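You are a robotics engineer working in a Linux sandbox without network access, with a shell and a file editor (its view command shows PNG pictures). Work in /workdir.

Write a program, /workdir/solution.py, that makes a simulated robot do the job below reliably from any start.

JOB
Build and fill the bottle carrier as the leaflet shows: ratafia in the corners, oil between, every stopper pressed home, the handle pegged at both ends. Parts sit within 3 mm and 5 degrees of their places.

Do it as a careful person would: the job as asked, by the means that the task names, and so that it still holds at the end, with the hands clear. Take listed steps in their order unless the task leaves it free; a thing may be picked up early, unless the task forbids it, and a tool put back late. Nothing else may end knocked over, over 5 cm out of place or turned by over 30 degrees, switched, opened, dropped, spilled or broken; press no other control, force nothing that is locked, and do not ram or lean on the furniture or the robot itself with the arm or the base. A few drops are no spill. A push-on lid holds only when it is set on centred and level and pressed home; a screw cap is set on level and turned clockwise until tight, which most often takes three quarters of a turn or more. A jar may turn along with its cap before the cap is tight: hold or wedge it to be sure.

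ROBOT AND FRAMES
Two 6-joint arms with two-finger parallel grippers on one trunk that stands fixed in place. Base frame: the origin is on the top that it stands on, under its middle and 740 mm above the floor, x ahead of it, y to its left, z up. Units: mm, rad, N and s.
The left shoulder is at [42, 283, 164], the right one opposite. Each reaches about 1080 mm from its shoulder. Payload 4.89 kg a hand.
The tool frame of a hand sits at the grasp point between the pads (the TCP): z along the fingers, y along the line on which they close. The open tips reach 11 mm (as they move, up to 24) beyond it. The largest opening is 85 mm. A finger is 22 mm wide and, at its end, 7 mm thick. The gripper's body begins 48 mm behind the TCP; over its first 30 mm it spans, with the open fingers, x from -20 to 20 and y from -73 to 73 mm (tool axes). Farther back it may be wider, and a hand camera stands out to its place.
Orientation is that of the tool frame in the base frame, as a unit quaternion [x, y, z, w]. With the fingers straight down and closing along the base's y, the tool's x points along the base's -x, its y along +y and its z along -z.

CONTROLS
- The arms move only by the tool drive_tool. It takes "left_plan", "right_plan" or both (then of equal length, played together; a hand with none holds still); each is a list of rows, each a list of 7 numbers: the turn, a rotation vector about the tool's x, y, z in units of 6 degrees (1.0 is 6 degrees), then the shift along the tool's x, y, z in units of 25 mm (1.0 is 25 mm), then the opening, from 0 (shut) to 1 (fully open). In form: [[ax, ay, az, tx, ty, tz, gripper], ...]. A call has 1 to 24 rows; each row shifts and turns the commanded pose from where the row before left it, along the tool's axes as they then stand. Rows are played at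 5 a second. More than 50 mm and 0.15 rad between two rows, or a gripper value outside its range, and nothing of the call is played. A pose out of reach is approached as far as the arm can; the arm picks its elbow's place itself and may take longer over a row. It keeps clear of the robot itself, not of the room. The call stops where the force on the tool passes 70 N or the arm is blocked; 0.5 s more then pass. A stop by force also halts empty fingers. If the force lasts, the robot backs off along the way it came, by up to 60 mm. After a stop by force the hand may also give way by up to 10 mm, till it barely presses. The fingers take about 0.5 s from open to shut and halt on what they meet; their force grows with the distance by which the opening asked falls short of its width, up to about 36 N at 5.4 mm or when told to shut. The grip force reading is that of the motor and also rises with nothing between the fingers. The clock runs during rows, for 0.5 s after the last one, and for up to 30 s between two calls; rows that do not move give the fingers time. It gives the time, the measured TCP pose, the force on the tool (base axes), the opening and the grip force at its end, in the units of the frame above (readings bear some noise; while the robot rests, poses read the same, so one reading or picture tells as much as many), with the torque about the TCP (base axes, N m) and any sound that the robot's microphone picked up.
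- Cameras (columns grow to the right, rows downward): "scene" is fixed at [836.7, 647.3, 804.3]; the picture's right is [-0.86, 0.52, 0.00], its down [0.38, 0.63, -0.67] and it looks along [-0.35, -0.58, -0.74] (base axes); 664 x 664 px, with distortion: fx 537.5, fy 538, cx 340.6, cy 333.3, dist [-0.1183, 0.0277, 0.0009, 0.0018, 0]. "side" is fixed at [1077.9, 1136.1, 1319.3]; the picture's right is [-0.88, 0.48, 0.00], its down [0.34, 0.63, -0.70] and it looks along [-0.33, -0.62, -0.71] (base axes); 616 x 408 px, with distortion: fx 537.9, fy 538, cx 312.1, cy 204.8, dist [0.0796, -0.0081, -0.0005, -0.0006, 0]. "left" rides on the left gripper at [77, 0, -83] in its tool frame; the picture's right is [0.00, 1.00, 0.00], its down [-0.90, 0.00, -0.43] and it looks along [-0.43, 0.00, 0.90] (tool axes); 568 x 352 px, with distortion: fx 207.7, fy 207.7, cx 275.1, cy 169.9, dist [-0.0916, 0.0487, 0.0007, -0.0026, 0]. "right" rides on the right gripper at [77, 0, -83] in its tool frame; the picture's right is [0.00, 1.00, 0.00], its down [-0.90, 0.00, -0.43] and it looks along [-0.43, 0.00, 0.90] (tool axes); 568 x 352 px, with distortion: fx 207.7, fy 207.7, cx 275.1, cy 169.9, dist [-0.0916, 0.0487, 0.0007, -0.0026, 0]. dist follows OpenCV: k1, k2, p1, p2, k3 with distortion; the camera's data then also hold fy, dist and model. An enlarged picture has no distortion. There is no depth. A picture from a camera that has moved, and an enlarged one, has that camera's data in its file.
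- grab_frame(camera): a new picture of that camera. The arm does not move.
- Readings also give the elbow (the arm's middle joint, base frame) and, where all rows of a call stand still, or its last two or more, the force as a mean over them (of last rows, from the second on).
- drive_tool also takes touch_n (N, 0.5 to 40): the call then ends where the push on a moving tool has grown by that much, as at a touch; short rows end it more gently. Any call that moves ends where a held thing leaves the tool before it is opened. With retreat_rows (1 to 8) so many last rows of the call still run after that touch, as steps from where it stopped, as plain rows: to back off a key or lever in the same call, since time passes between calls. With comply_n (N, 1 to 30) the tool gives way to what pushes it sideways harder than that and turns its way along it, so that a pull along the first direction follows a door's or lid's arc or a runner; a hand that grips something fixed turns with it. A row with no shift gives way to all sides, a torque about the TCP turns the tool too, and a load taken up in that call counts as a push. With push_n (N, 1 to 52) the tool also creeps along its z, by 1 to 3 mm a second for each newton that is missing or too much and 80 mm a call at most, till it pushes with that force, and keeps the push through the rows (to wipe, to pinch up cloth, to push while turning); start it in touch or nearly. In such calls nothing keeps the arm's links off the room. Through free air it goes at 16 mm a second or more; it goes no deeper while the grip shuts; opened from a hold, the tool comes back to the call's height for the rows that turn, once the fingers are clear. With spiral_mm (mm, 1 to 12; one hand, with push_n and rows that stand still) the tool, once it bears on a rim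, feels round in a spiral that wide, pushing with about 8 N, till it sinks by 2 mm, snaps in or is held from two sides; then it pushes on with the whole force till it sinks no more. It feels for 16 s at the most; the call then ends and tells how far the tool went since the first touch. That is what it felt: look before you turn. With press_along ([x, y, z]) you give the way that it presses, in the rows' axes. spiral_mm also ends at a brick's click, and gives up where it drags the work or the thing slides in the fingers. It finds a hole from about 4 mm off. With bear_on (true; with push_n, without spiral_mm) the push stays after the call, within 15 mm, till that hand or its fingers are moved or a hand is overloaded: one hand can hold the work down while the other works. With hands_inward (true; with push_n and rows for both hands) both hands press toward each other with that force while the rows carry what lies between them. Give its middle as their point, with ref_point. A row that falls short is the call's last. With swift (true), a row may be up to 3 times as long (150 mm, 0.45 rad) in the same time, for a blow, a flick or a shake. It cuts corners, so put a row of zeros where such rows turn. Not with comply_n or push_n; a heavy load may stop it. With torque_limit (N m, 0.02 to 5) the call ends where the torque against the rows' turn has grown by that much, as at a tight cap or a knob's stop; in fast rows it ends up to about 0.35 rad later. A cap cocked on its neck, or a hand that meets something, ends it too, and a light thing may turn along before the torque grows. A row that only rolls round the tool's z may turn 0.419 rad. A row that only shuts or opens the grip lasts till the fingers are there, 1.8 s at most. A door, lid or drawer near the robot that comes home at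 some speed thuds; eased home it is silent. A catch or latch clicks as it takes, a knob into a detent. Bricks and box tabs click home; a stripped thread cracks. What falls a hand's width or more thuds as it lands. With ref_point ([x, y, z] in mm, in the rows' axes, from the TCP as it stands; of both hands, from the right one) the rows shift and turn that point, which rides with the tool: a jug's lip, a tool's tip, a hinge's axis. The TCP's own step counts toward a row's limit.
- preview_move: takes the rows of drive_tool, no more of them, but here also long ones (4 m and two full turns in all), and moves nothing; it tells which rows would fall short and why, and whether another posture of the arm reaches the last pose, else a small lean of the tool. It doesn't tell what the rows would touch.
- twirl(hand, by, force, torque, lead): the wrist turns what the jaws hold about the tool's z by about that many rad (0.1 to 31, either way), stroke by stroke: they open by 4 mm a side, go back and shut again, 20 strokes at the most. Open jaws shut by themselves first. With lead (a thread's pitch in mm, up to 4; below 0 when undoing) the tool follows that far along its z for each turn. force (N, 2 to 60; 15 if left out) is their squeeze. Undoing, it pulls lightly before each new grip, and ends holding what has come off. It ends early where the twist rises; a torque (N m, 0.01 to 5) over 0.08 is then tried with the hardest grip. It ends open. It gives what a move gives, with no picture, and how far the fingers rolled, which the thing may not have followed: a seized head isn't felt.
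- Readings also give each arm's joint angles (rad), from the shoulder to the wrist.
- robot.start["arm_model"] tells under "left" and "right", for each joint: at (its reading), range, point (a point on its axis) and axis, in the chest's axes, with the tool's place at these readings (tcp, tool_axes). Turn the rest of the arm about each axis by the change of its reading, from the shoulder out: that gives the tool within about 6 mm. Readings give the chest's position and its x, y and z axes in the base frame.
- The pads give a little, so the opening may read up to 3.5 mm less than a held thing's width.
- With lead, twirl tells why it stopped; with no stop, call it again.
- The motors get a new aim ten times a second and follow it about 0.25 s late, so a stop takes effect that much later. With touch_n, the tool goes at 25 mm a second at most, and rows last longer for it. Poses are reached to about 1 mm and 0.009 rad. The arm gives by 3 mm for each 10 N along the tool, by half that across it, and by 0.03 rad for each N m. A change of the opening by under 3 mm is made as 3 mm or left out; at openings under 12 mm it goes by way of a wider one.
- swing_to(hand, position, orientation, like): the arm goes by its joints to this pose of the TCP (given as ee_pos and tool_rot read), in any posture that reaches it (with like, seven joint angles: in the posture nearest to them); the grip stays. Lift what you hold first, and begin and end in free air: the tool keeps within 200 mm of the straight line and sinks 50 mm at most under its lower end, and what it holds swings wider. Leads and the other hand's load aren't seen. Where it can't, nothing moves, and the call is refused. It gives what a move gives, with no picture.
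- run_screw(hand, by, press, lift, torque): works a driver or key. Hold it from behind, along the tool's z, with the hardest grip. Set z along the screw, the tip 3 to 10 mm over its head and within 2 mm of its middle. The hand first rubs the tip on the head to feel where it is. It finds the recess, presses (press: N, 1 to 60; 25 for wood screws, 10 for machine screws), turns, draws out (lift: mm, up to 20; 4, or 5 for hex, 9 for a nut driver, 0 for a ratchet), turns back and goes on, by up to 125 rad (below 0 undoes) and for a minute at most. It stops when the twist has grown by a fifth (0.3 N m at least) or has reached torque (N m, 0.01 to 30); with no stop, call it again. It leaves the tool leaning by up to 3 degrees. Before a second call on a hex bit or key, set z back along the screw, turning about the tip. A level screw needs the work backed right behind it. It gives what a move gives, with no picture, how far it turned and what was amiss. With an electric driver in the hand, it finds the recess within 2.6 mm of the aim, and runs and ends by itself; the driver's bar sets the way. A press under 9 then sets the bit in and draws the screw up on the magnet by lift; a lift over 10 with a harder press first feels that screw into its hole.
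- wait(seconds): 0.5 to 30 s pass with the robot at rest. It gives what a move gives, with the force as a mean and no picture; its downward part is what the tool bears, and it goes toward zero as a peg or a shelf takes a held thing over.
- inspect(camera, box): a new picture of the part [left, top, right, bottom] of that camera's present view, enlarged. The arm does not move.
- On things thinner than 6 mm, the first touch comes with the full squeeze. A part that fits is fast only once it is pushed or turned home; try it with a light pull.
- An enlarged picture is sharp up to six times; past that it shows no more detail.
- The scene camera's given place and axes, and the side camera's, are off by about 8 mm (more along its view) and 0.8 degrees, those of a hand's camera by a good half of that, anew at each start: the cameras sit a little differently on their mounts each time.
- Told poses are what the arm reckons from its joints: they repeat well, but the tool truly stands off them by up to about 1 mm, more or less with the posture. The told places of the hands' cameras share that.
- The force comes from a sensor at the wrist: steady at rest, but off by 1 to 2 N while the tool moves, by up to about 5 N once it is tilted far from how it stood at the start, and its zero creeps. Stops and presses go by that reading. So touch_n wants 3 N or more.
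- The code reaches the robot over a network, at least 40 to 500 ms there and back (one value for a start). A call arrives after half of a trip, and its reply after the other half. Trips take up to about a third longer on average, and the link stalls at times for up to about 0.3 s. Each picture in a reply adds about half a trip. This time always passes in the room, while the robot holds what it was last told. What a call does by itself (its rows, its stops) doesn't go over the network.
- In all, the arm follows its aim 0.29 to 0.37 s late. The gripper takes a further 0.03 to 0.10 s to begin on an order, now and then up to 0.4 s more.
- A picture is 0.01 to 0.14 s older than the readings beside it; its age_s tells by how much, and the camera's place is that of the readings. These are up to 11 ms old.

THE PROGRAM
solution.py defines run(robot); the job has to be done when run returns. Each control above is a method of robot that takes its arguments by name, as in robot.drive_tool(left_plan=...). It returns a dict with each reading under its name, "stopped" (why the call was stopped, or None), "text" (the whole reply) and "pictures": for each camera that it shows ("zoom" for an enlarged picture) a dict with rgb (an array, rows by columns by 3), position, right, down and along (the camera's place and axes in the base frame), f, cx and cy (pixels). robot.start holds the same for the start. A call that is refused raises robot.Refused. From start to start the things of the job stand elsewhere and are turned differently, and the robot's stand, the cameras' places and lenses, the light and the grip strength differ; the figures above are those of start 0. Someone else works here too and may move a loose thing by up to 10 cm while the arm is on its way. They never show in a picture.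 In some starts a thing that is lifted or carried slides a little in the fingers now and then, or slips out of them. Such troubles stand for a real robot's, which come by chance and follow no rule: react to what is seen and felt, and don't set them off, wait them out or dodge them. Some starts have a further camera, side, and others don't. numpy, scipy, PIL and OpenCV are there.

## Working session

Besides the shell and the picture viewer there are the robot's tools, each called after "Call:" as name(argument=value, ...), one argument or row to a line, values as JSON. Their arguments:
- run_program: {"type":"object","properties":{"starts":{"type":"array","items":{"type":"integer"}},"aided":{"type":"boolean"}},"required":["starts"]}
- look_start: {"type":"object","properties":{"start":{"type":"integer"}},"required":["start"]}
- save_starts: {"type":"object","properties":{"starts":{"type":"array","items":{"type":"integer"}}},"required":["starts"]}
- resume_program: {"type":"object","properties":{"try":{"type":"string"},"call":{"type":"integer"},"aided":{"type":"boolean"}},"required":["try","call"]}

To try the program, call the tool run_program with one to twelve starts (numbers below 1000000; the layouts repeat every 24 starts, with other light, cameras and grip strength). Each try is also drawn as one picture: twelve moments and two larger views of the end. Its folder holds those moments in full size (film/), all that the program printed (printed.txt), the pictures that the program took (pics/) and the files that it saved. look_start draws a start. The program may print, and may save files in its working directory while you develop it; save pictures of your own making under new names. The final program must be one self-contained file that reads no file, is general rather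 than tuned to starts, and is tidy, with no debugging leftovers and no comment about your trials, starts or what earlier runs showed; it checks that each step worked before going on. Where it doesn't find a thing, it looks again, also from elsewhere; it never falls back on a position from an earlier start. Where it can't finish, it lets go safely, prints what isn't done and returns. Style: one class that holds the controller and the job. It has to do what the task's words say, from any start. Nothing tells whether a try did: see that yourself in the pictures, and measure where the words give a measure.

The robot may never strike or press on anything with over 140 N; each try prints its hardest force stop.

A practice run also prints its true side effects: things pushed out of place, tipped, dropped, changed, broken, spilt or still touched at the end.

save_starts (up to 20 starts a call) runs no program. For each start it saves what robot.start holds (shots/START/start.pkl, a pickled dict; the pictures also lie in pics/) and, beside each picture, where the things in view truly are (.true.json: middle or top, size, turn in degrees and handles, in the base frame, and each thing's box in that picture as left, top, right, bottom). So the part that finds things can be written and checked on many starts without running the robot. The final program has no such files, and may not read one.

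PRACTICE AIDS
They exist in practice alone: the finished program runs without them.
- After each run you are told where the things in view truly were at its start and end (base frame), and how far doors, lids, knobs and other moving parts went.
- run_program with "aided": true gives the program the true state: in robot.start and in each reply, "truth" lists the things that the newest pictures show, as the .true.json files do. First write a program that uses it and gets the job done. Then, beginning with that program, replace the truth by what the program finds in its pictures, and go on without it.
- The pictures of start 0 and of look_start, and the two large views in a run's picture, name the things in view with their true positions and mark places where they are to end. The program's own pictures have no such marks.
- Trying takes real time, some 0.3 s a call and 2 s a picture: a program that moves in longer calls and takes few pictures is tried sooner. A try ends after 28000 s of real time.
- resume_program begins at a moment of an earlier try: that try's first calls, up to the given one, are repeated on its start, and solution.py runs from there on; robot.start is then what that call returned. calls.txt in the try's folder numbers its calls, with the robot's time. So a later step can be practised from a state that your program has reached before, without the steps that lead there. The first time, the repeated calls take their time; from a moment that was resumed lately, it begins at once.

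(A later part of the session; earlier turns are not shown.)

Call:
run_program(
  starts=[144,97,159,66,68,69,67,71],
)

```text
start 144: the program ran to its end; ended at 1053 s after 450 calls; force stops 0; side effects: none; picture: runs/047_start144/film.png
truly, at the start (base frame, mm): wooden bottle carrier middle [457.0, 30.0, 29.0], turned 80.0 degrees; long divider middle [364.0, -179.0, 37.0], turned 71.0 degrees; short divider middle [448.0, -209.0, 37.0], turned 71.0 degrees; short divider middle [406.0, -194.0, 37.0], turned 71.0 degrees; small ratafia bottle middle [586.0, -118.0, 63.0], turned 41.0 degrees; small oil bottle middle [594.0, -231.0, 63.0], turned 72.0 degrees; small ratafia bottle middle [538.0, -306.0, 63.0], turned 177.0 degrees; small ratafia bottle middle [525.0, 221.0, 63.0], turned 115.0 degrees; small oil bottle middle [497.0, 336.0, 63.0], turned -22.0 degrees; small ratafia bottle middle [600.0, 235.0, 63.0], turned 90.0 degrees; carrier handle middle [412.0, 441.0, 100.0], turned -178.0 degrees; handle peg middle [640.0, 25.0, 9.0], turned -91.0 degrees; handle peg middle [565.0, 114.0, 9.0], turned 103.0 degrees; cork stopper middle [418.0, 221.0, 21.0], turned 94.0 degrees; cork stopper middle [415.0, 269.0, 21.0], turned 94.0 degrees; cork stopper middle [412.0, 317.0, 21.0], turned 94.0 degrees
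truly, at the end (base frame, mm): wooden bottle carrier middle [437.0, 9.0, 29.0], turned 120.0 degrees; long divider middle [437.0, 9.0, 31.0], turned 120.0 degrees; short divider middle [424.0, 32.0, 31.0], turned 30.0 degrees; short divider middle [450.0, -14.0, 31.0], turned 30.0 degrees; small ratafia bottle middle [434.0, 68.0, 69.0], turned 40.0 degrees; small oil bottle middle [415.0, -3.0, 69.0], turned 102.0 degrees; small ratafia bottle middle [388.0, 42.0, 69.0], turned -153.0 degrees; small ratafia bottle middle [448.0, 242.0, 37.0], turned 98.0 degrees; small oil bottle middle [460.0, 22.0, 69.0], turned 66.0 degrees; small ratafia bottle middle [441.0, -50.0, 69.0], turned 30.0 degrees; carrier handle middle [412.0, 441.0, 100.0], turned -178.0 degrees; handle peg middle [640.0, 25.0, 9.0], turned -91.0 degrees; handle peg middle [565.0, 114.0, 9.0], turned 103.0 degrees; cork stopper middle [415.0, 220.0, 21.0], turned 95.0 degrees; cork stopper middle [412.0, 269.0, 21.0], turned 94.0 degrees; cork stopper middle [412.0, 316.0, 21.0], turned 93.0 degrees
Trouble: the bottle slipped out of the fingers
Trouble: no bottle was found within reach
Trouble: no bottle was found within reach
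Trouble: no bottle was found within reach
Not done: bottle not in place; cork not in place; cork not in place; cork not in place; cork not in place; cork not in place; cork not in place; handle not in place; peg not in place; peg not in place

start 97: the program ran to its end; ended at 1294 s after 493 calls; force stops 0; side effects: none; picture: runs/047_start97/film.png
truly, at the start (base frame, mm): wooden bottle carrier middle [416.0, -69.0, 29.0], turned 6.0 degrees; long divider middle [384.0, -306.0, 37.0], turned 73.0 degrees; short divider middle [469.0, -332.0, 37.0], turned 73.0 degrees; short divider middle [427.0, -319.0, 37.0], turned 73.0 degrees; small ratafia bottle middle [419.0, -180.0, 63.0], turned 90.0 degrees; small oil bottle middle [542.0, -290.0, 63.0], turned 114.0 degrees; small ratafia bottle middle [541.0, -382.0, 63.0], turned -135.0 degrees; small ratafia bottle middle [527.0, 74.0, 63.0], turned 106.0 degrees; small oil bottle middle [554.0, 233.0, 63.0], turned 118.0 degrees; small ratafia bottle middle [627.0, 144.0, 63.0], turned 111.0 degrees; carrier handle middle [474.0, 356.0, 100.0], turned -173.0 degrees; handle peg middle [665.0, -59.0, 9.0], turned -60.0 degrees; handle peg middle [612.0, 78.0, 9.0], turned 55.0 degrees; cork stopper middle [457.0, 73.0, 21.0], turned 101.0 degrees; cork stopper middle [447.0, 120.0, 21.0], turned 101.0 degrees; cork stopper middle [438.0, 167.0, 21.0], turned 101.0 degrees
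truly, at the end (base frame, mm): wooden bottle carrier middle [516.0, -70.0, 29.0], turned 45.0 degrees; long divider middle [516.0, -70.0, 31.0], turned -135.0 degrees; short divider middle [497.0, -89.0, 31.0], turned 135.0 degrees; short divider middle [534.0, -51.0, 31.0], turned 135.0 degrees; small ratafia bottle middle [535.0, -14.0, 69.0], turned 75.0 degrees; small oil bottle middle [534.0, -87.0, 69.0], turned 130.0 degrees; small ratafia bottle middle [541.0, -383.0, 63.0], turned -135.0 degrees; small ratafia bottle middle [459.0, -88.0, 69.0], turned 152.0 degrees; small oil bottle middle [497.0, -51.0, 69.0], turned 72.0 degrees; small ratafia bottle middle [572.0, -51.0, 69.0], turned 65.0 degrees; carrier handle middle [474.0, 356.0, 100.0], turned -173.0 degrees; handle peg middle [665.0, -59.0, 9.0], turned -60.0 degrees; handle peg middle [612.0, 78.0, 9.0], turned 55.0 degrees; cork stopper middle [457.0, 73.0, 21.0], turned 101.0 degrees; cork stopper middle [447.0, 120.0, 21.0], turned 101.0 degrees; cork stopper middle [438.0, 167.0, 21.0], turned 101.0 degrees
Trouble: the carrier is not where it should be
Trouble: the carrier is not where it should be
Trouble: the carrier is not where it should be
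Trouble: the carrier is not where it should be
Not done: bottle not in place; cork not in place; cork not in place; cork not in place; cork not in place; cork not in place; cork not in place; handle not in place; peg not in place; peg not in place

start 159: the program ran to its end; ended at 2174 s after 782 calls; force stops 0; side effects: none; picture: runs/047_start159/film.png
truly, at the start (base frame, mm): wooden bottle carrier middle [190.0, 0.0, 29.0], turned -90.0 degrees; long divider middle [331.0, 218.0, 37.0], turned -72.0 degrees; short divider middle [245.0, 191.0, 37.0], turned -72.0 degrees; short divider middle [288.0, 205.0, 37.0], turned -72.0 degrees; small ratafia bottle middle [62.0, 181.0, 63.0], turned -112.0 degrees; small oil bottle middle [141.0, 147.0, 63.0], turned -22.0 degrees; small ratafia bottle middle [167.0, 336.0, 63.0], turned -52.0 degrees; small ratafia bottle middle [168.0, -140.0, 63.0], turned -97.0 degrees; small oil bottle middle [142.0, -238.0, 63.0], turned -36.0 degrees; small ratafia bottle middle [21.0, -182.0, 63.0], turned -86.0 degrees; carrier handle middle [277.0, -398.0, 100.0], turned -16.0 degrees; handle peg middle [71.0, 58.0, 9.0], turned -55.0 degrees; handle peg middle [91.0, -111.0, 9.0], turned -119.0 degrees; cork stopper middle [315.0, -149.0, 21.0], turned -112.0 degrees; cork stopper middle [297.0, -194.0, 21.0], turned -112.0 degrees; cork stopper middle [279.0, -238.0, 21.0], turned -112.0 degrees
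truly, at the end (base frame, mm): wooden bottle carrier middle [208.0, -1.0, 29.0], turned -91.0 degrees; long divider middle [209.0, -2.0, 31.0], turned -90.0 degrees; short divider middle [208.0, -28.0, 31.0], turned -1.0 degrees; short divider middle [209.0, 25.0, 31.0], turned -1.0 degrees; small ratafia bottle middle [237.0, 52.0, 69.0], turned -143.0 degrees; small oil bottle middle [234.0, 0.0, 69.0], turned 7.0 degrees; small ratafia bottle middle [234.0, -54.0, 69.0], turned 7.0 degrees; small ratafia bottle middle [183.0, 51.0, 69.0], turned -68.0 degrees; small oil bottle middle [182.0, -1.0, 69.0], turned 57.0 degrees; small ratafia bottle middle [181.0, -53.0, 69.0], turned -86.0 degrees; carrier handle middle [347.0, -299.0, 22.0], turned -13.0 degrees; handle peg middle [71.0, 58.0, 9.0], turned -55.0 degrees; handle peg middle [91.0, -111.0, 9.0], turned -119.0 degrees; cork stopper middle [234.0, -54.0, 132.0], turned -113.0 degrees; cork stopper middle [237.0, 52.0, 132.0], turned -85.0 degrees; cork stopper middle [234.0, 0.0, 132.0], turned -113.0 degrees
Trouble: the short divider slipped out of the fingers
Trouble: the fingers met something on the way to the handle
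Trouble: the handle slipped out of the fingers
Trouble: the handle is not where it should be
Trouble: the handle is not where it should be
Not done: handle not in place; peg not in place; peg not in place

start 66: the program ran to its end; ended at 1474 s after 568 calls; force stops 0; side effects: none; picture: runs/047_start66/film.png
truly, at the start (base frame, mm): wooden bottle carrier middle [447.0, -127.0, 29.0], turned 87.0 degrees; long divider middle [337.0, -389.0, 37.0], turned 83.0 degrees; short divider middle [426.0, -399.0, 37.0], turned 83.0 degrees; short divider middle [382.0, -394.0, 37.0], turned 83.0 degrees; small ratafia bottle middle [651.0, -176.0, 63.0], turned -150.0 degrees; small oil bottle middle [554.0, -305.0, 63.0], turned 100.0 degrees; small ratafia bottle middle [590.0, -463.0, 63.0], turned -88.0 degrees; small ratafia bottle middle [488.0, 20.0, 63.0], turned 75.0 degrees; small oil bottle middle [520.0, 147.0, 63.0], turned 111.0 degrees; small ratafia bottle middle [635.0, -1.0, 63.0], turned 99.0 degrees; carrier handle middle [511.0, 261.0, 100.0], turned 177.0 degrees; handle peg middle [574.0, -243.0, 9.0], turned 4.0 degrees; handle peg middle [568.0, -89.0, 9.0], turned 109.0 degrees; cork stopper middle [404.0, 43.0, 21.0], turned 86.0 degrees; cork stopper middle [407.0, 91.0, 21.0], turned 86.0 degrees; cork stopper middle [411.0, 139.0, 21.0], turned 86.0 degrees
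truly, at the end (base frame, mm): wooden bottle carrier middle [447.0, -127.0, 29.0], turned 87.0 degrees; long divider middle [447.0, -127.0, 31.0], turned -93.0 degrees; short divider middle [445.0, -154.0, 31.0], turned -3.0 degrees; short divider middle [448.0, -100.0, 31.0], turned 177.0 degrees; small ratafia bottle middle [424.0, -72.0, 69.0], turned -86.0 degrees; small oil bottle middle [421.0, -125.0, 69.0], turned 127.0 degrees; small ratafia bottle middle [472.0, -181.0, 69.0], turned 147.0 degrees; small ratafia bottle middle [418.0, -179.0, 69.0], turned 102.0 degrees; small oil bottle middle [474.0, -127.0, 69.0], turned 109.0 degrees; small ratafia bottle middle [477.0, -74.0, 69.0], turned 67.0 degrees; carrier handle middle [447.0, -127.0, 100.0], turned 87.0 degrees; handle peg middle [452.0, -27.0, 35.0], turned 88.0 degrees; handle peg middle [442.0, -226.0, 35.0], turned -93.0 degrees; cork stopper middle [424.0, -72.0, 132.0], turned 143.0 degrees; cork stopper middle [477.0, -74.0, 132.0], turned 83.0 degrees; cork stopper middle [421.0, -125.0, 132.0], turned -7.0 degrees
Trouble: the bottle slipped out of the fingers
The carrier is built and filled.

start 68: the program ran to its end; ended at 3093 s after 1074 calls; force stops 0; side effects: none; picture: runs/047_start68/film.png
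truly, at the start (base frame, mm): wooden bottle carrier middle [432.0, -19.0, 29.0], turned 71.0 degrees; long divider middle [380.0, -231.0, 37.0], turned 97.0 degrees; short divider middle [470.0, -220.0, 37.0], turned 97.0 degrees; short divider middle [425.0, -226.0, 37.0], turned 97.0 degrees; small ratafia bottle middle [577.0, -134.0, 63.0], turned 72.0 degrees; small oil bottle middle [605.0, -227.0, 63.0], turned 63.0 degrees; small ratafia bottle middle [443.0, -342.0, 63.0], turned 112.0 degrees; small ratafia bottle middle [491.0, 147.0, 63.0], turned 41.0 degrees; small oil bottle middle [486.0, 224.0, 63.0], turned 11.0 degrees; small ratafia bottle middle [573.0, 199.0, 63.0], turned 135.0 degrees; carrier handle middle [506.0, 377.0, 100.0], turned 160.0 degrees; handle peg middle [547.0, -44.0, 9.0], turned 84.0 degrees; handle peg middle [639.0, 23.0, 9.0], turned 78.0 degrees; cork stopper middle [420.0, 144.0, 21.0], turned 92.0 degrees; cork stopper middle [418.0, 192.0, 21.0], turned 92.0 degrees; cork stopper middle [416.0, 240.0, 21.0], turned 92.0 degrees
truly, at the end (base frame, mm): wooden bottle carrier middle [417.0, -10.0, 29.0], turned 85.0 degrees; long divider middle [417.0, -9.0, 31.0], turned 85.0 degrees; short divider middle [415.0, -36.0, 31.0], turned 175.0 degrees; short divider middle [420.0, 17.0, 31.0], turned 175.0 degrees; small ratafia bottle middle [386.0, -59.0, 69.0], turned 97.0 degrees; small oil bottle middle [391.0, -8.0, 69.0], turned 88.0 degrees; small ratafia bottle middle [395.0, 46.0, 69.0], turned 166.0 degrees; small ratafia bottle middle [449.0, 41.0, 69.0], turned -23.0 degrees; small oil bottle middle [445.0, -12.0, 69.0], turned -25.0 degrees; small ratafia bottle middle [441.0, -62.0, 69.0], turned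 102.0 degrees; carrier handle middle [428.0, 20.0, 111.0], turned -99.0 degrees; handle peg middle [550.0, -24.0, 9.0], turned -96.0 degrees; handle peg middle [576.0, 58.0, 20.0], turned 124.0 degrees; cork stopper middle [449.0, 41.0, 132.0], turned 58.0 degrees; cork stopper middle [395.0, 46.0, 132.0], turned 29.0 degrees; cork stopper middle [391.0, -8.0, 132.0], turned 88.0 degrees
Trouble: the carrier is not where it should be
Trouble: the bottle slipped out of the fingers
Trouble: the handle does not go in
Trouble: the handle does not go in
Trouble: the handle did not come down on anything
Trouble: the peg slipped out of the fingers
Trouble: there is no way to bring the peg to its place
Trouble: there is no way to bring the peg to its place
Trouble: there is no way to bring the peg to its place
Not done: peg not in place; peg not in place

start 69: the program ran to its end; ended at 1530 s after 607 calls; force stops 0; side effects: none; picture: runs/047_start69/film.png
truly, at the start (base frame, mm): wooden bottle carrier middle [470.0, -47.0, 29.0], turned 85.0 degrees; long divider middle [262.0, -260.0, 37.0], turned 100.0 degrees; short divider middle [350.0, -244.0, 37.0], turned 100.0 degrees; short divider middle [306.0, -252.0, 37.0], turned 100.0 degrees; small ratafia bottle middle [522.0, -207.0, 63.0], turned 60.0 degrees; small oil bottle middle [632.0, -212.0, 63.0], turned 12.0 degrees; small ratafia bottle middle [467.0, -433.0, 63.0], turned 64.0 degrees; small ratafia bottle middle [488.0, 120.0, 63.0], turned 80.0 degrees; small oil bottle middle [488.0, 188.0, 63.0], turned 107.0 degrees; small ratafia bottle middle [644.0, 171.0, 63.0], turned 110.0 degrees; carrier handle middle [464.0, 325.0, 100.0], turned -166.0 degrees; handle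 peg middle [618.0, -123.0, 9.0], turned 139.0 degrees; handle peg middle [619.0, -38.0, 9.0], turned 97.0 degrees; cork stopper middle [414.0, 109.0, 21.0], turned 89.0 degrees; cork stopper middle [415.0, 157.0, 21.0], turned 89.0 degrees; cork stopper middle [416.0, 205.0, 21.0], turned 89.0 degrees
truly, at the end (base frame, mm): wooden bottle carrier middle [471.0, -48.0, 29.0], turned 85.0 degrees; long divider middle [471.0, -48.0, 31.0], turned -95.0 degrees; short divider middle [468.0, -74.0, 31.0], turned 175.0 degrees; short divider middle [473.0, -21.0, 31.0], turned 175.0 degrees; small ratafia bottle middle [448.0, 8.0, 69.0], turned 115.0 degrees; small oil bottle middle [444.0, -45.0, 69.0], turned 37.0 degrees; small ratafia bottle middle [501.0, 3.0, 69.0], turned 179.0 degrees; small ratafia bottle middle [441.0, -98.0, 69.0], turned 75.0 degrees; small oil bottle middle [497.0, -50.0, 69.0], turned 72.0 degrees; small ratafia bottle middle [493.0, -102.0, 69.0], turned 75.0 degrees; carrier handle middle [470.0, -48.0, 100.0], turned 85.0 degrees; handle peg middle [462.0, -148.0, 35.0], turned -95.0 degrees; handle peg middle [479.0, 54.0, 35.0], turned 86.0 degrees; cork stopper middle [501.0, 3.0, 132.0], turned 54.0 degrees; cork stopper middle [448.0, 8.0, 132.0], turned -6.0 degrees; cork stopper middle [444.0, -45.0, 132.0], turned 85.0 degrees
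Trouble: the fingers did not close on the peg
The carrier is built and filled.

start 67: the program ran to its end; ended at 1339 s after 581 calls; force stops 0; side effects: none; picture: runs/047_start67/film.png
truly, at the start (base frame, mm): wooden bottle carrier middle [431.0, -102.0, 29.0], turned 64.0 degrees; long divider middle [403.0, -327.0, 37.0], turned 97.0 degrees; short divider middle [493.0, -316.0, 37.0], turned 97.0 degrees; short divider middle [448.0, -321.0, 37.0], turned 97.0 degrees; small ratafia bottle middle [577.0, -272.0, 63.0], turned 30.0 degrees; small oil bottle middle [622.0, -358.0, 63.0], turned -3.0 degrees; small ratafia bottle middle [549.0, -448.0, 63.0], turned 72.0 degrees; small ratafia bottle middle [504.0, 66.0, 63.0], turned 108.0 degrees; small oil bottle middle [485.0, 188.0, 63.0], turned -7.0 degrees; small ratafia bottle middle [581.0, 91.0, 63.0], turned 111.0 degrees; carrier handle middle [496.0, 319.0, 100.0], turned 163.0 degrees; handle peg middle [561.0, -128.0, 9.0], turned 79.0 degrees; handle peg middle [661.0, -132.0, 9.0], turned 87.0 degrees; cork stopper middle [394.0, 84.0, 21.0], turned 83.0 degrees; cork stopper middle [400.0, 132.0, 21.0], turned 83.0 degrees; cork stopper middle [405.0, 179.0, 21.0], turned 83.0 degrees
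truly, at the end (base frame, mm): wooden bottle carrier middle [484.0, -95.0, 29.0], turned 62.0 degrees; long divider middle [483.0, -95.0, 31.0], turned -118.0 degrees; short divider middle [471.0, -118.0, 31.0], turned 152.0 degrees; short divider middle [496.0, -72.0, 31.0], turned 152.0 degrees; small ratafia bottle middle [435.0, -129.0, 69.0], turned 63.0 degrees; small oil bottle middle [507.0, -108.0, 69.0], turned -91.0 degrees; small ratafia bottle middle [482.0, -155.0, 69.0], turned -137.0 degrees; small ratafia bottle middle [531.0, -61.0, 69.0], turned 112.0 degrees; small oil bottle middle [461.0, -82.0, 69.0], turned -32.0 degrees; small ratafia bottle middle [486.0, -35.0, 69.0], turned 54.0 degrees; carrier handle middle [483.0, -95.0, 100.0], turned 62.0 degrees; handle peg middle [437.0, -183.0, 35.0], turned -118.0 degrees; handle peg middle [530.0, -7.0, 35.0], turned 62.0 degrees; cork stopper middle [531.0, -61.0, 132.0], turned 55.0 degrees; cork stopper middle [486.0, -35.0, 132.0], turned -34.0 degrees; cork stopper middle [461.0, -82.0, 132.0], turned -34.0 degrees
Trouble: the fingers did not close on the carrier
Trouble: the bottle slipped out of the fingers
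The carrier is built and filled.

start 71: the program ran to its end; ended at 1239 s after 534 calls; force stops 0; side effects: none; picture: runs/047_start71/film.png
truly, at the start (base frame, mm): wooden bottle carrier middle [453.0, -32.0, 29.0], turned 91.0 degrees; long divider middle [325.0, -281.0, 37.0], turned 85.0 degrees; short divider middle [414.0, -289.0, 37.0], turned 85.0 degrees; short divider middle [370.0, -285.0, 37.0], turned 85.0 degrees; small ratafia bottle middle [539.0, -196.0, 63.0], turned 98.0 degrees; small oil bottle middle [578.0, -292.0, 63.0], turned 83.0 degrees; small ratafia bottle middle [600.0, -400.0, 63.0], turned 65.0 degrees; small ratafia bottle middle [481.0, 117.0, 63.0], turned 94.0 degrees; small oil bottle middle [525.0, 205.0, 63.0], turned 120.0 degrees; small ratafia bottle middle [558.0, 101.0, 63.0], turned 85.0 degrees; carrier handle middle [524.0, 353.0, 100.0], turned 152.0 degrees; handle peg middle [574.0, -65.0, 9.0], turned 26.0 degrees; handle peg middle [652.0, -91.0, 9.0], turned 62.0 degrees; cork stopper middle [393.0, 112.0, 21.0], turned 79.0 degrees; cork stopper middle [402.0, 159.0, 21.0], turned 79.0 degrees; cork stopper middle [411.0, 206.0, 21.0], turned 79.0 degrees
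truly, at the end (base frame, mm): wooden bottle carrier middle [453.0, -24.0, 29.0], turned 95.0 degrees; long divider middle [453.0, -24.0, 31.0], turned 94.0 degrees; short divider middle [454.0, -51.0, 31.0], turned 4.0 degrees; short divider middle [451.0, 2.0, 31.0], turned 5.0 degrees; small ratafia bottle middle [421.0, 27.0, 69.0], turned 163.0 degrees; small oil bottle middle [426.0, -26.0, 69.0], turned 117.0 degrees; small ratafia bottle middle [474.0, 31.0, 69.0], turned 71.0 degrees; small ratafia bottle middle [483.0, -74.0, 69.0], turned 128.0 degrees; small oil bottle middle [479.0, -23.0, 69.0], turned 94.0 degrees; small ratafia bottle middle [431.0, -78.0, 69.0], turned 59.0 degrees; carrier handle middle [453.0, -24.0, 100.0], turned -85.0 degrees; handle peg middle [445.0, 75.0, 35.0], turned 95.0 degrees; handle peg middle [460.0, -124.0, 35.0], turned -85.0 degrees; cork stopper middle [474.0, 31.0, 132.0], turned 83.0 degrees; cork stopper middle [421.0, 27.0, 132.0], turned 54.0 degrees; cork stopper middle [426.0, -26.0, 132.0], turned -6.0 degrees
The carrier is built and filled.
```

```bash
cd /workdir; ls runs | tail -12; wc -l dev/p[1-7]_*.py; for s in 144 97 159 68; do echo "=== $s"; grep -E "PRINT|PICK|SETDOWN|TRACE|EXTRA|WHY|leant" runs/047_start$s/log.txt | cut -c1-220 | tail -40; done
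```

```text
044_start87
045_start13
046_start0
046_start13
047_start144
047_start159
047_start66
047_start67
047_start68
047_start69
047_start71
047_start97
   228 dev/p1_geom.py
   303 dev/p2_parts.py
   160 dev/p3_vision.py
   276 dev/p4_search.py
   396 dev/p5_core.py
   656 dev/p6_job.py
  2019 total
=== 144
  64.5 #33 PICK right carrier (456.6 28.8 0.0|79.8 t0.0) heading 80 tilt 0 cpu 33
 109.5 #40 SETDOWN right (436.6 8.8 0.0|119.8 t0.0)
 123.0 #46 PICK right long divider (363.1 -179.1 12.0|70.6 t0.0) heading 71 tilt 0 cpu 37
 187.8 #78   EXTRA the right tool went since the first touch [-0.6, 0.0, -49.8]
 191.9 #80 PICK right short divider (448.2 -208.6 12.0|70.5 t0.0) heading 71 tilt 0 cpu 45
 244.4 #104 PICK right short divider (405.5 -193.9 12.0|70.8 t0.0) heading 71 tilt 0 cpu 51
 299.2 #131 PICK right bottle (594.5 -230.6 0.0|0.0 t0.0) heading -0 tilt 0 cpu 60
 354.5 #156 PICK right bottle (498.3 335.6 0.0|0.0 t0.0) heading -60 tilt 45 cpu 79
 447.6 #198 PICK right bottle (537.4 -306.5 0.0|0.0 t0.0) heading -0 tilt 0 cpu 91
 512.0 #228 PICK right bottle (586.5 -118.6 0.0|0.0 t0.0) heading 30 tilt 0 cpu 100
 572.1 #258 PICK right bottle (601.3 234.0 0.0|0.0 t0.0) heading 30 tilt 0 cpu 110
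 630.2 #284 PICK right bottle (525.9 220.7 0.0|0.0 t0.0) heading 90 tilt 22 cpu 117
 650.8 #292 PRINT Trouble: the bottle slipped out of the fingers
 782.4 #346 PRINT Trouble: no bottle was found within reach
 917.3 #398 PRINT Trouble: no bottle was found within reach
1053.4 #450 PRINT Trouble: no bottle was found within reach
1053.4 #450 PRINT Not done: bottle not in place; cork not in place; cork not in place; cork not in place; cork not in place; cork not in place; cork not in place; handle not in place; peg not in place; peg not in place
=== 97
  72.3 #33 PICK right carrier (416.7 -69.8 0.0|5.7 t0.0) heading 6 tilt 0 cpu 33
 120.2 #40 SETDOWN right (516.7 -69.8 0.0|45.7 t0.0)
 138.7 #47 PICK right long divider (384.3 -306.2 12.0|72.7 t0.0) heading 73 tilt 15 cpu 38
 204.9 #73 PICK right short divider (427.9 -319.5 12.0|72.5 t0.0) heading 73 tilt 15 cpu 47
 267.1 #97 PICK left bottle (542.8 -291.3 0.0|0.0 t0.0) heading 60 tilt 25 cpu 55
 300.4 #107 SETDOWN left (622.8 -251.3 0.0|0.0 t0.0)
 313.4 #113 PICK left short divider (470.2 -333.5 12.0|73.1 t0.0) heading -107 tilt 28 cpu 65
 399.6 #142   EXTRA the left tool went since the first touch [-0.3, -0.4, -48.9]
 404.1 #144 PICK left bottle (555.4 233.0 0.0|0.0 t0.0) heading -0 tilt 0 cpu 81
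 482.7 #180 PICK left bottle (622.7 -251.9 0.0|0.0 t0.0) heading -60 tilt 22 cpu 88
 532.1 #201 PICK right bottle (418.8 -180.3 0.0|0.0 t0.0) heading 30 tilt 0 cpu 97
 609.6 #234 PICK left bottle (628.0 143.5 0.0|0.0 t0.0) heading -0 tilt 0 cpu 105
 689.9 #270 PICK left bottle (527.5 73.5 0.0|0.0 t0.0) heading -30 tilt 0 cpu 111
 741.4 #293 PICK left bottle (542.5 -382.6 0.0|0.0 t0.0) heading 60 tilt 45 cpu 116
 772.5 #304 PRINT Trouble: the carrier is not where it should be
 859.0 #335 PRINT Trouble: the carrier is not where it should be
 862.2 #336 SETDOWN left (541.9 -382.1 0.0|0.0 t0.0)
1019.5 #399 PICK left bottle (543.0 -384.4 0.0|0.0 t0.0) heading 60 tilt 45 cpu 142
1061.0 #410 PRINT Trouble: the carrier is not where it should be
1064.2 #411 SETDOWN left (542.0 -382.7 0.0|0.0 t0.0)
1217.8 #471 PICK left bottle (542.3 -384.8 0.0|0.0 t0.0) heading 60 tilt 45 cpu 166
1265.3 #483 PRINT Trouble: the carrier is not where it should be
1268.6 #484 SETDOWN left (541.7 -382.8 0.0|0.0 t0.0)
1294.3 #493 PRINT Not done: bottle not in place; cork not in place; cork not in place; cork not in place; cork not in place; cork not in place; cork not in place; handle not in place; peg not in place; peg not in place
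=== 159
 161.6 #59 PICK right carrier (190.1 -0.5 0.0|89.9 t0.0) heading 90 tilt 0 cpu 47
 202.6 #67 SETDOWN right (210.1 -0.5 0.0|89.9 t0.0)
 216.1 #73 PICK left long divider (330.4 218.0 12.0|107.7 t0.0) heading -72 tilt 0 cpu 51
 285.4 #100 PICK left short divider (287.7 204.2 12.0|107.7 t0.0) heading -72 tilt 0 cpu 58
 313.3 #109 PRINT Trouble: the short divider slipped out of the fingers
 509.0 #177 TRACE fit12 short divider [64, 65, 66, 67, 68, 69] cloud 139 [290.3 194.9 53.3] -> (289.4 196.5 11.9|-72.4 t0.4) zz 1.00 sh 0.83 merit 0.35 n 1467 low 11.7
 509.0 #177 PICK left short divider (289.4 196.5 11.9|-72.4 t0.4) heading -72 tilt 0 cpu 102
 579.9 #200 PICK left short divider (244.8 190.8 12.0|107.8 t0.0) heading -72 tilt 0 cpu 109
 640.7 #224 PICK right bottle (141.5 -238.4 0.0|0.0 t0.0) heading -30 tilt 0 cpu 117
 721.5 #259 PICK left bottle (141.1 145.9 0.0|0.0 t0.0) heading -60 tilt 0 cpu 124
 778.2 #281 PICK right bottle (168.1 -140.0 0.0|0.0 t0.0) heading 30 tilt 0 cpu 131
 853.3 #313 PICK left bottle (61.9 181.1 0.0|0.0 t0.0) heading -60 tilt 0 cpu 136
 909.2 #335 PICK right bottle (21.0 -181.9 0.0|0.0 t0.0) heading 60 tilt 0 cpu 140
 973.1 #362 PICK left bottle (166.9 335.7 0.0|0.0 t0.0) heading -60 tilt 25 cpu 145
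1034.7 #387 PICK right cork (323.3 -257.1 6.0|0.0 t0.0) heading 20 tilt 0 cpu 154
1094.9 #407   EXTRA heard snap
1097.5 #408 PICK right cork (279.9 -239.0 6.0|0.0 t0.0) heading 40 tilt 0 cpu 164
1157.5 #430   EXTRA heard snap
1160.1 #431 PICK right cork (341.5 -212.4 6.0|0.0 t0.0) heading 20 tilt 0 cpu 173
1220.5 #454   EXTRA heard snap
1223.1 #455 PICK right cork (297.2 -194.0 6.0|0.0 t0.0) heading 20 tilt 0 cpu 181
1282.9 #478   EXTRA heard snap
1285.5 #479 PICK right cork (359.7 -167.3 6.0|0.0 t0.0) heading 20 tilt 0 cpu 188
1340.9 #501   EXTRA heard snap
1343.5 #502 PICK right cork (315.3 -149.7 6.0|0.0 t0.0) heading 40 tilt 0 cpu 192
1409.5 #531   EXTRA heard snap
1412.2 #532 PICK right handle (277.1 -398.6 12.0|163.7 t0.0) heading -16 tilt 0 cpu 196
1425.0 #537 PRINT Trouble: the fingers met something on the way to the handle
1566.0 #591 PICK right handle (276.3 -425.1 12.0|166.9 t0.0) heading -13 tilt 22 cpu 210
1595.8 #599 PRINT Trouble: the handle slipped out of the fingers
1793.0 #668 TRACE fit97 handle [180, 181, 182, 183, 184] cloud 996 [270.3 -414.4 151.4] -> (241.6 -406.0 0.0|-17.6 t0.0) zz 1.00 sh 0.67 merit 0.12 n 957 low -0.0
1838.0 #677 TRACE fit98 handle [185, 186, 187] cloud 325 [259.7 -411.9 17.8] -> (280.6 -360.6 32.9|163.6 t83.5) zz -0.11 sh 0.89 merit 0.69 n 1045 low 1.8
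1838.0 #677 PICK right handle (280.6 -360.6 32.9|163.6 t83.5) heading -106 tilt 45 cpu 262
1874.2 #686 SETDOWN right (280.6 -320.6 0.0|163.6 t0.0)
1899.4 #696 PRINT Trouble: the handle is not where it should be
2102.6 #763 TRACE fit102 handle [214, 215, 216, 217] cloud 1561 [270.4 -459.9 31.6] -> (301.5 -351.8 66.0|-14.3 t72.1) zz -0.31 sh 0.94 merit 0.80 n 1487 low 1.5
2102.6 #763 PICK right handle (301.5 -351.8 66.0|-14.3 t72.1) heading -104 tilt 56 cpu 302
2140.8 #771 SETDOWN right (321.5 -331.8 0.0|-14.3 t0.0)
2163.1 #779 PRINT Trouble: the handle is not where it should be
2174.3 #782 PRINT Not done: handle not in place; peg not in place; peg not in place
=== 68
2362.9 #773 PICK right peg (549.5 -34.3 9.0|-96.4 t0.0) heading 84 tilt 0 cpu 225
2397.5 #780 SETDOWN right (549.5 -34.3 9.0|83.6 t0.0)
2419.0 #788 PICK right peg (549.6 -35.0 9.0|83.7 t0.0) heading 84 tilt 0 cpu 228
2439.0 #795 SETDOWN right (549.6 -35.0 9.0|83.7 t0.0)
2451.0 #801 PICK right peg (549.5 -35.1 9.0|83.8 t0.0) heading 84 tilt 0 cpu 231
2465.3 #807 SETDOWN right (549.5 -35.1 9.0|83.8 t0.0)
2477.2 #813 PICK right peg (549.9 -34.6 9.0|83.6 t0.0) heading 84 tilt 0 cpu 234
2498.6 #823 SETDOWN right (549.9 -34.6 9.0|83.6 t0.0)
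2510.6 #829 PICK right peg (550.0 -34.3 9.0|83.0 t0.0) heading 83 tilt 0 cpu 238
2525.4 #835 SETDOWN right (550.0 -34.3 9.0|83.0 t0.0)
2537.4 #841 PICK right peg (549.8 -34.1 9.0|83.0 t0.0) heading 83 tilt 0 cpu 242
2552.6 #847 SETDOWN right (549.8 -34.1 9.0|83.0 t0.0)
2564.6 #853 PRINT Trouble: there is no way to bring the peg to its place
2642.5 #882 PICK right peg (550.3 -34.7 9.0|83.4 t0.0) heading 83 tilt 0 cpu 251
2665.9 #889 SETDOWN right (550.3 -34.7 9.0|83.4 t0.0)
2677.9 #895 PICK right peg (549.9 -34.0 9.0|83.4 t0.0) heading 83 tilt 0 cpu 255
2692.8 #901 SETDOWN right (549.9 -34.0 9.0|83.4 t0.0)
2704.8 #907 PICK right peg (549.9 -34.3 9.0|83.4 t0.0) heading 83 tilt 0 cpu 258
2719.8 #913 SETDOWN right (549.9 -34.3 9.0|83.4 t0.0)
2738.8 #923 PICK right peg (548.7 -35.0 9.0|83.5 t0.0) heading 84 tilt 0 cpu 261
2753.1 #929 SETDOWN right (548.7 -35.0 9.0|83.5 t0.0)
2765.0 #935 PICK right peg (547.9 -35.3 9.0|83.6 t0.0) heading 84 tilt 0 cpu 265
2793.9 #949 SETDOWN right (547.9 -35.3 9.0|83.6 t0.0)
2805.9 #955 PICK right peg (548.4 -34.7 9.0|83.8 t0.0) heading 84 tilt 0 cpu 269
2820.8 #961 SETDOWN right (548.4 -34.7 9.0|83.8 t0.0)
2834.5 #968 PRINT Trouble: there is no way to bring the peg to its place
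2910.7 #996 PICK right peg (548.7 -35.0 9.0|84.3 t0.0) heading 84 tilt 0 cpu 278
2935.8 #1004 SETDOWN right (548.7 -35.0 9.0|84.3 t0.0)
2947.8 #1010 PICK right peg (548.0 -35.2 9.0|84.4 t0.0) heading 84 tilt 0 cpu 281
2962.1 #1016 SETDOWN right (548.0 -35.2 9.0|84.4 t0.0)
2974.1 #1022 PICK right peg (548.0 -35.1 9.0|84.3 t0.0) heading 84 tilt 0 cpu 285
2989.2 #1028 SETDOWN right (548.0 -35.1 9.0|84.3 t0.0)
3001.1 #1034 PICK right peg (548.4 -35.3 9.0|84.5 t0.0) heading 85 tilt 0 cpu 288
3016.0 #1040 SETDOWN right (548.4 -35.3 9.0|84.5 t0.0)
3029.7 #1047 PICK right peg (548.6 -35.0 9.0|84.3 t0.0) heading 84 tilt 0 cpu 292
3044.6 #1053 SETDOWN right (548.6 -35.0 9.0|84.3 t0.0)
3058.4 #1060 PICK right peg (549.0 -34.6 9.0|84.3 t0.0) heading 84 tilt 0 cpu 295
3072.4 #1066 SETDOWN right (549.0 -34.6 9.0|84.3 t0.0)
3084.4 #1072 PRINT Trouble: there is no way to bring the peg to its place
3092.7 #1074 PRINT Not done: peg not in place; peg not in place
```

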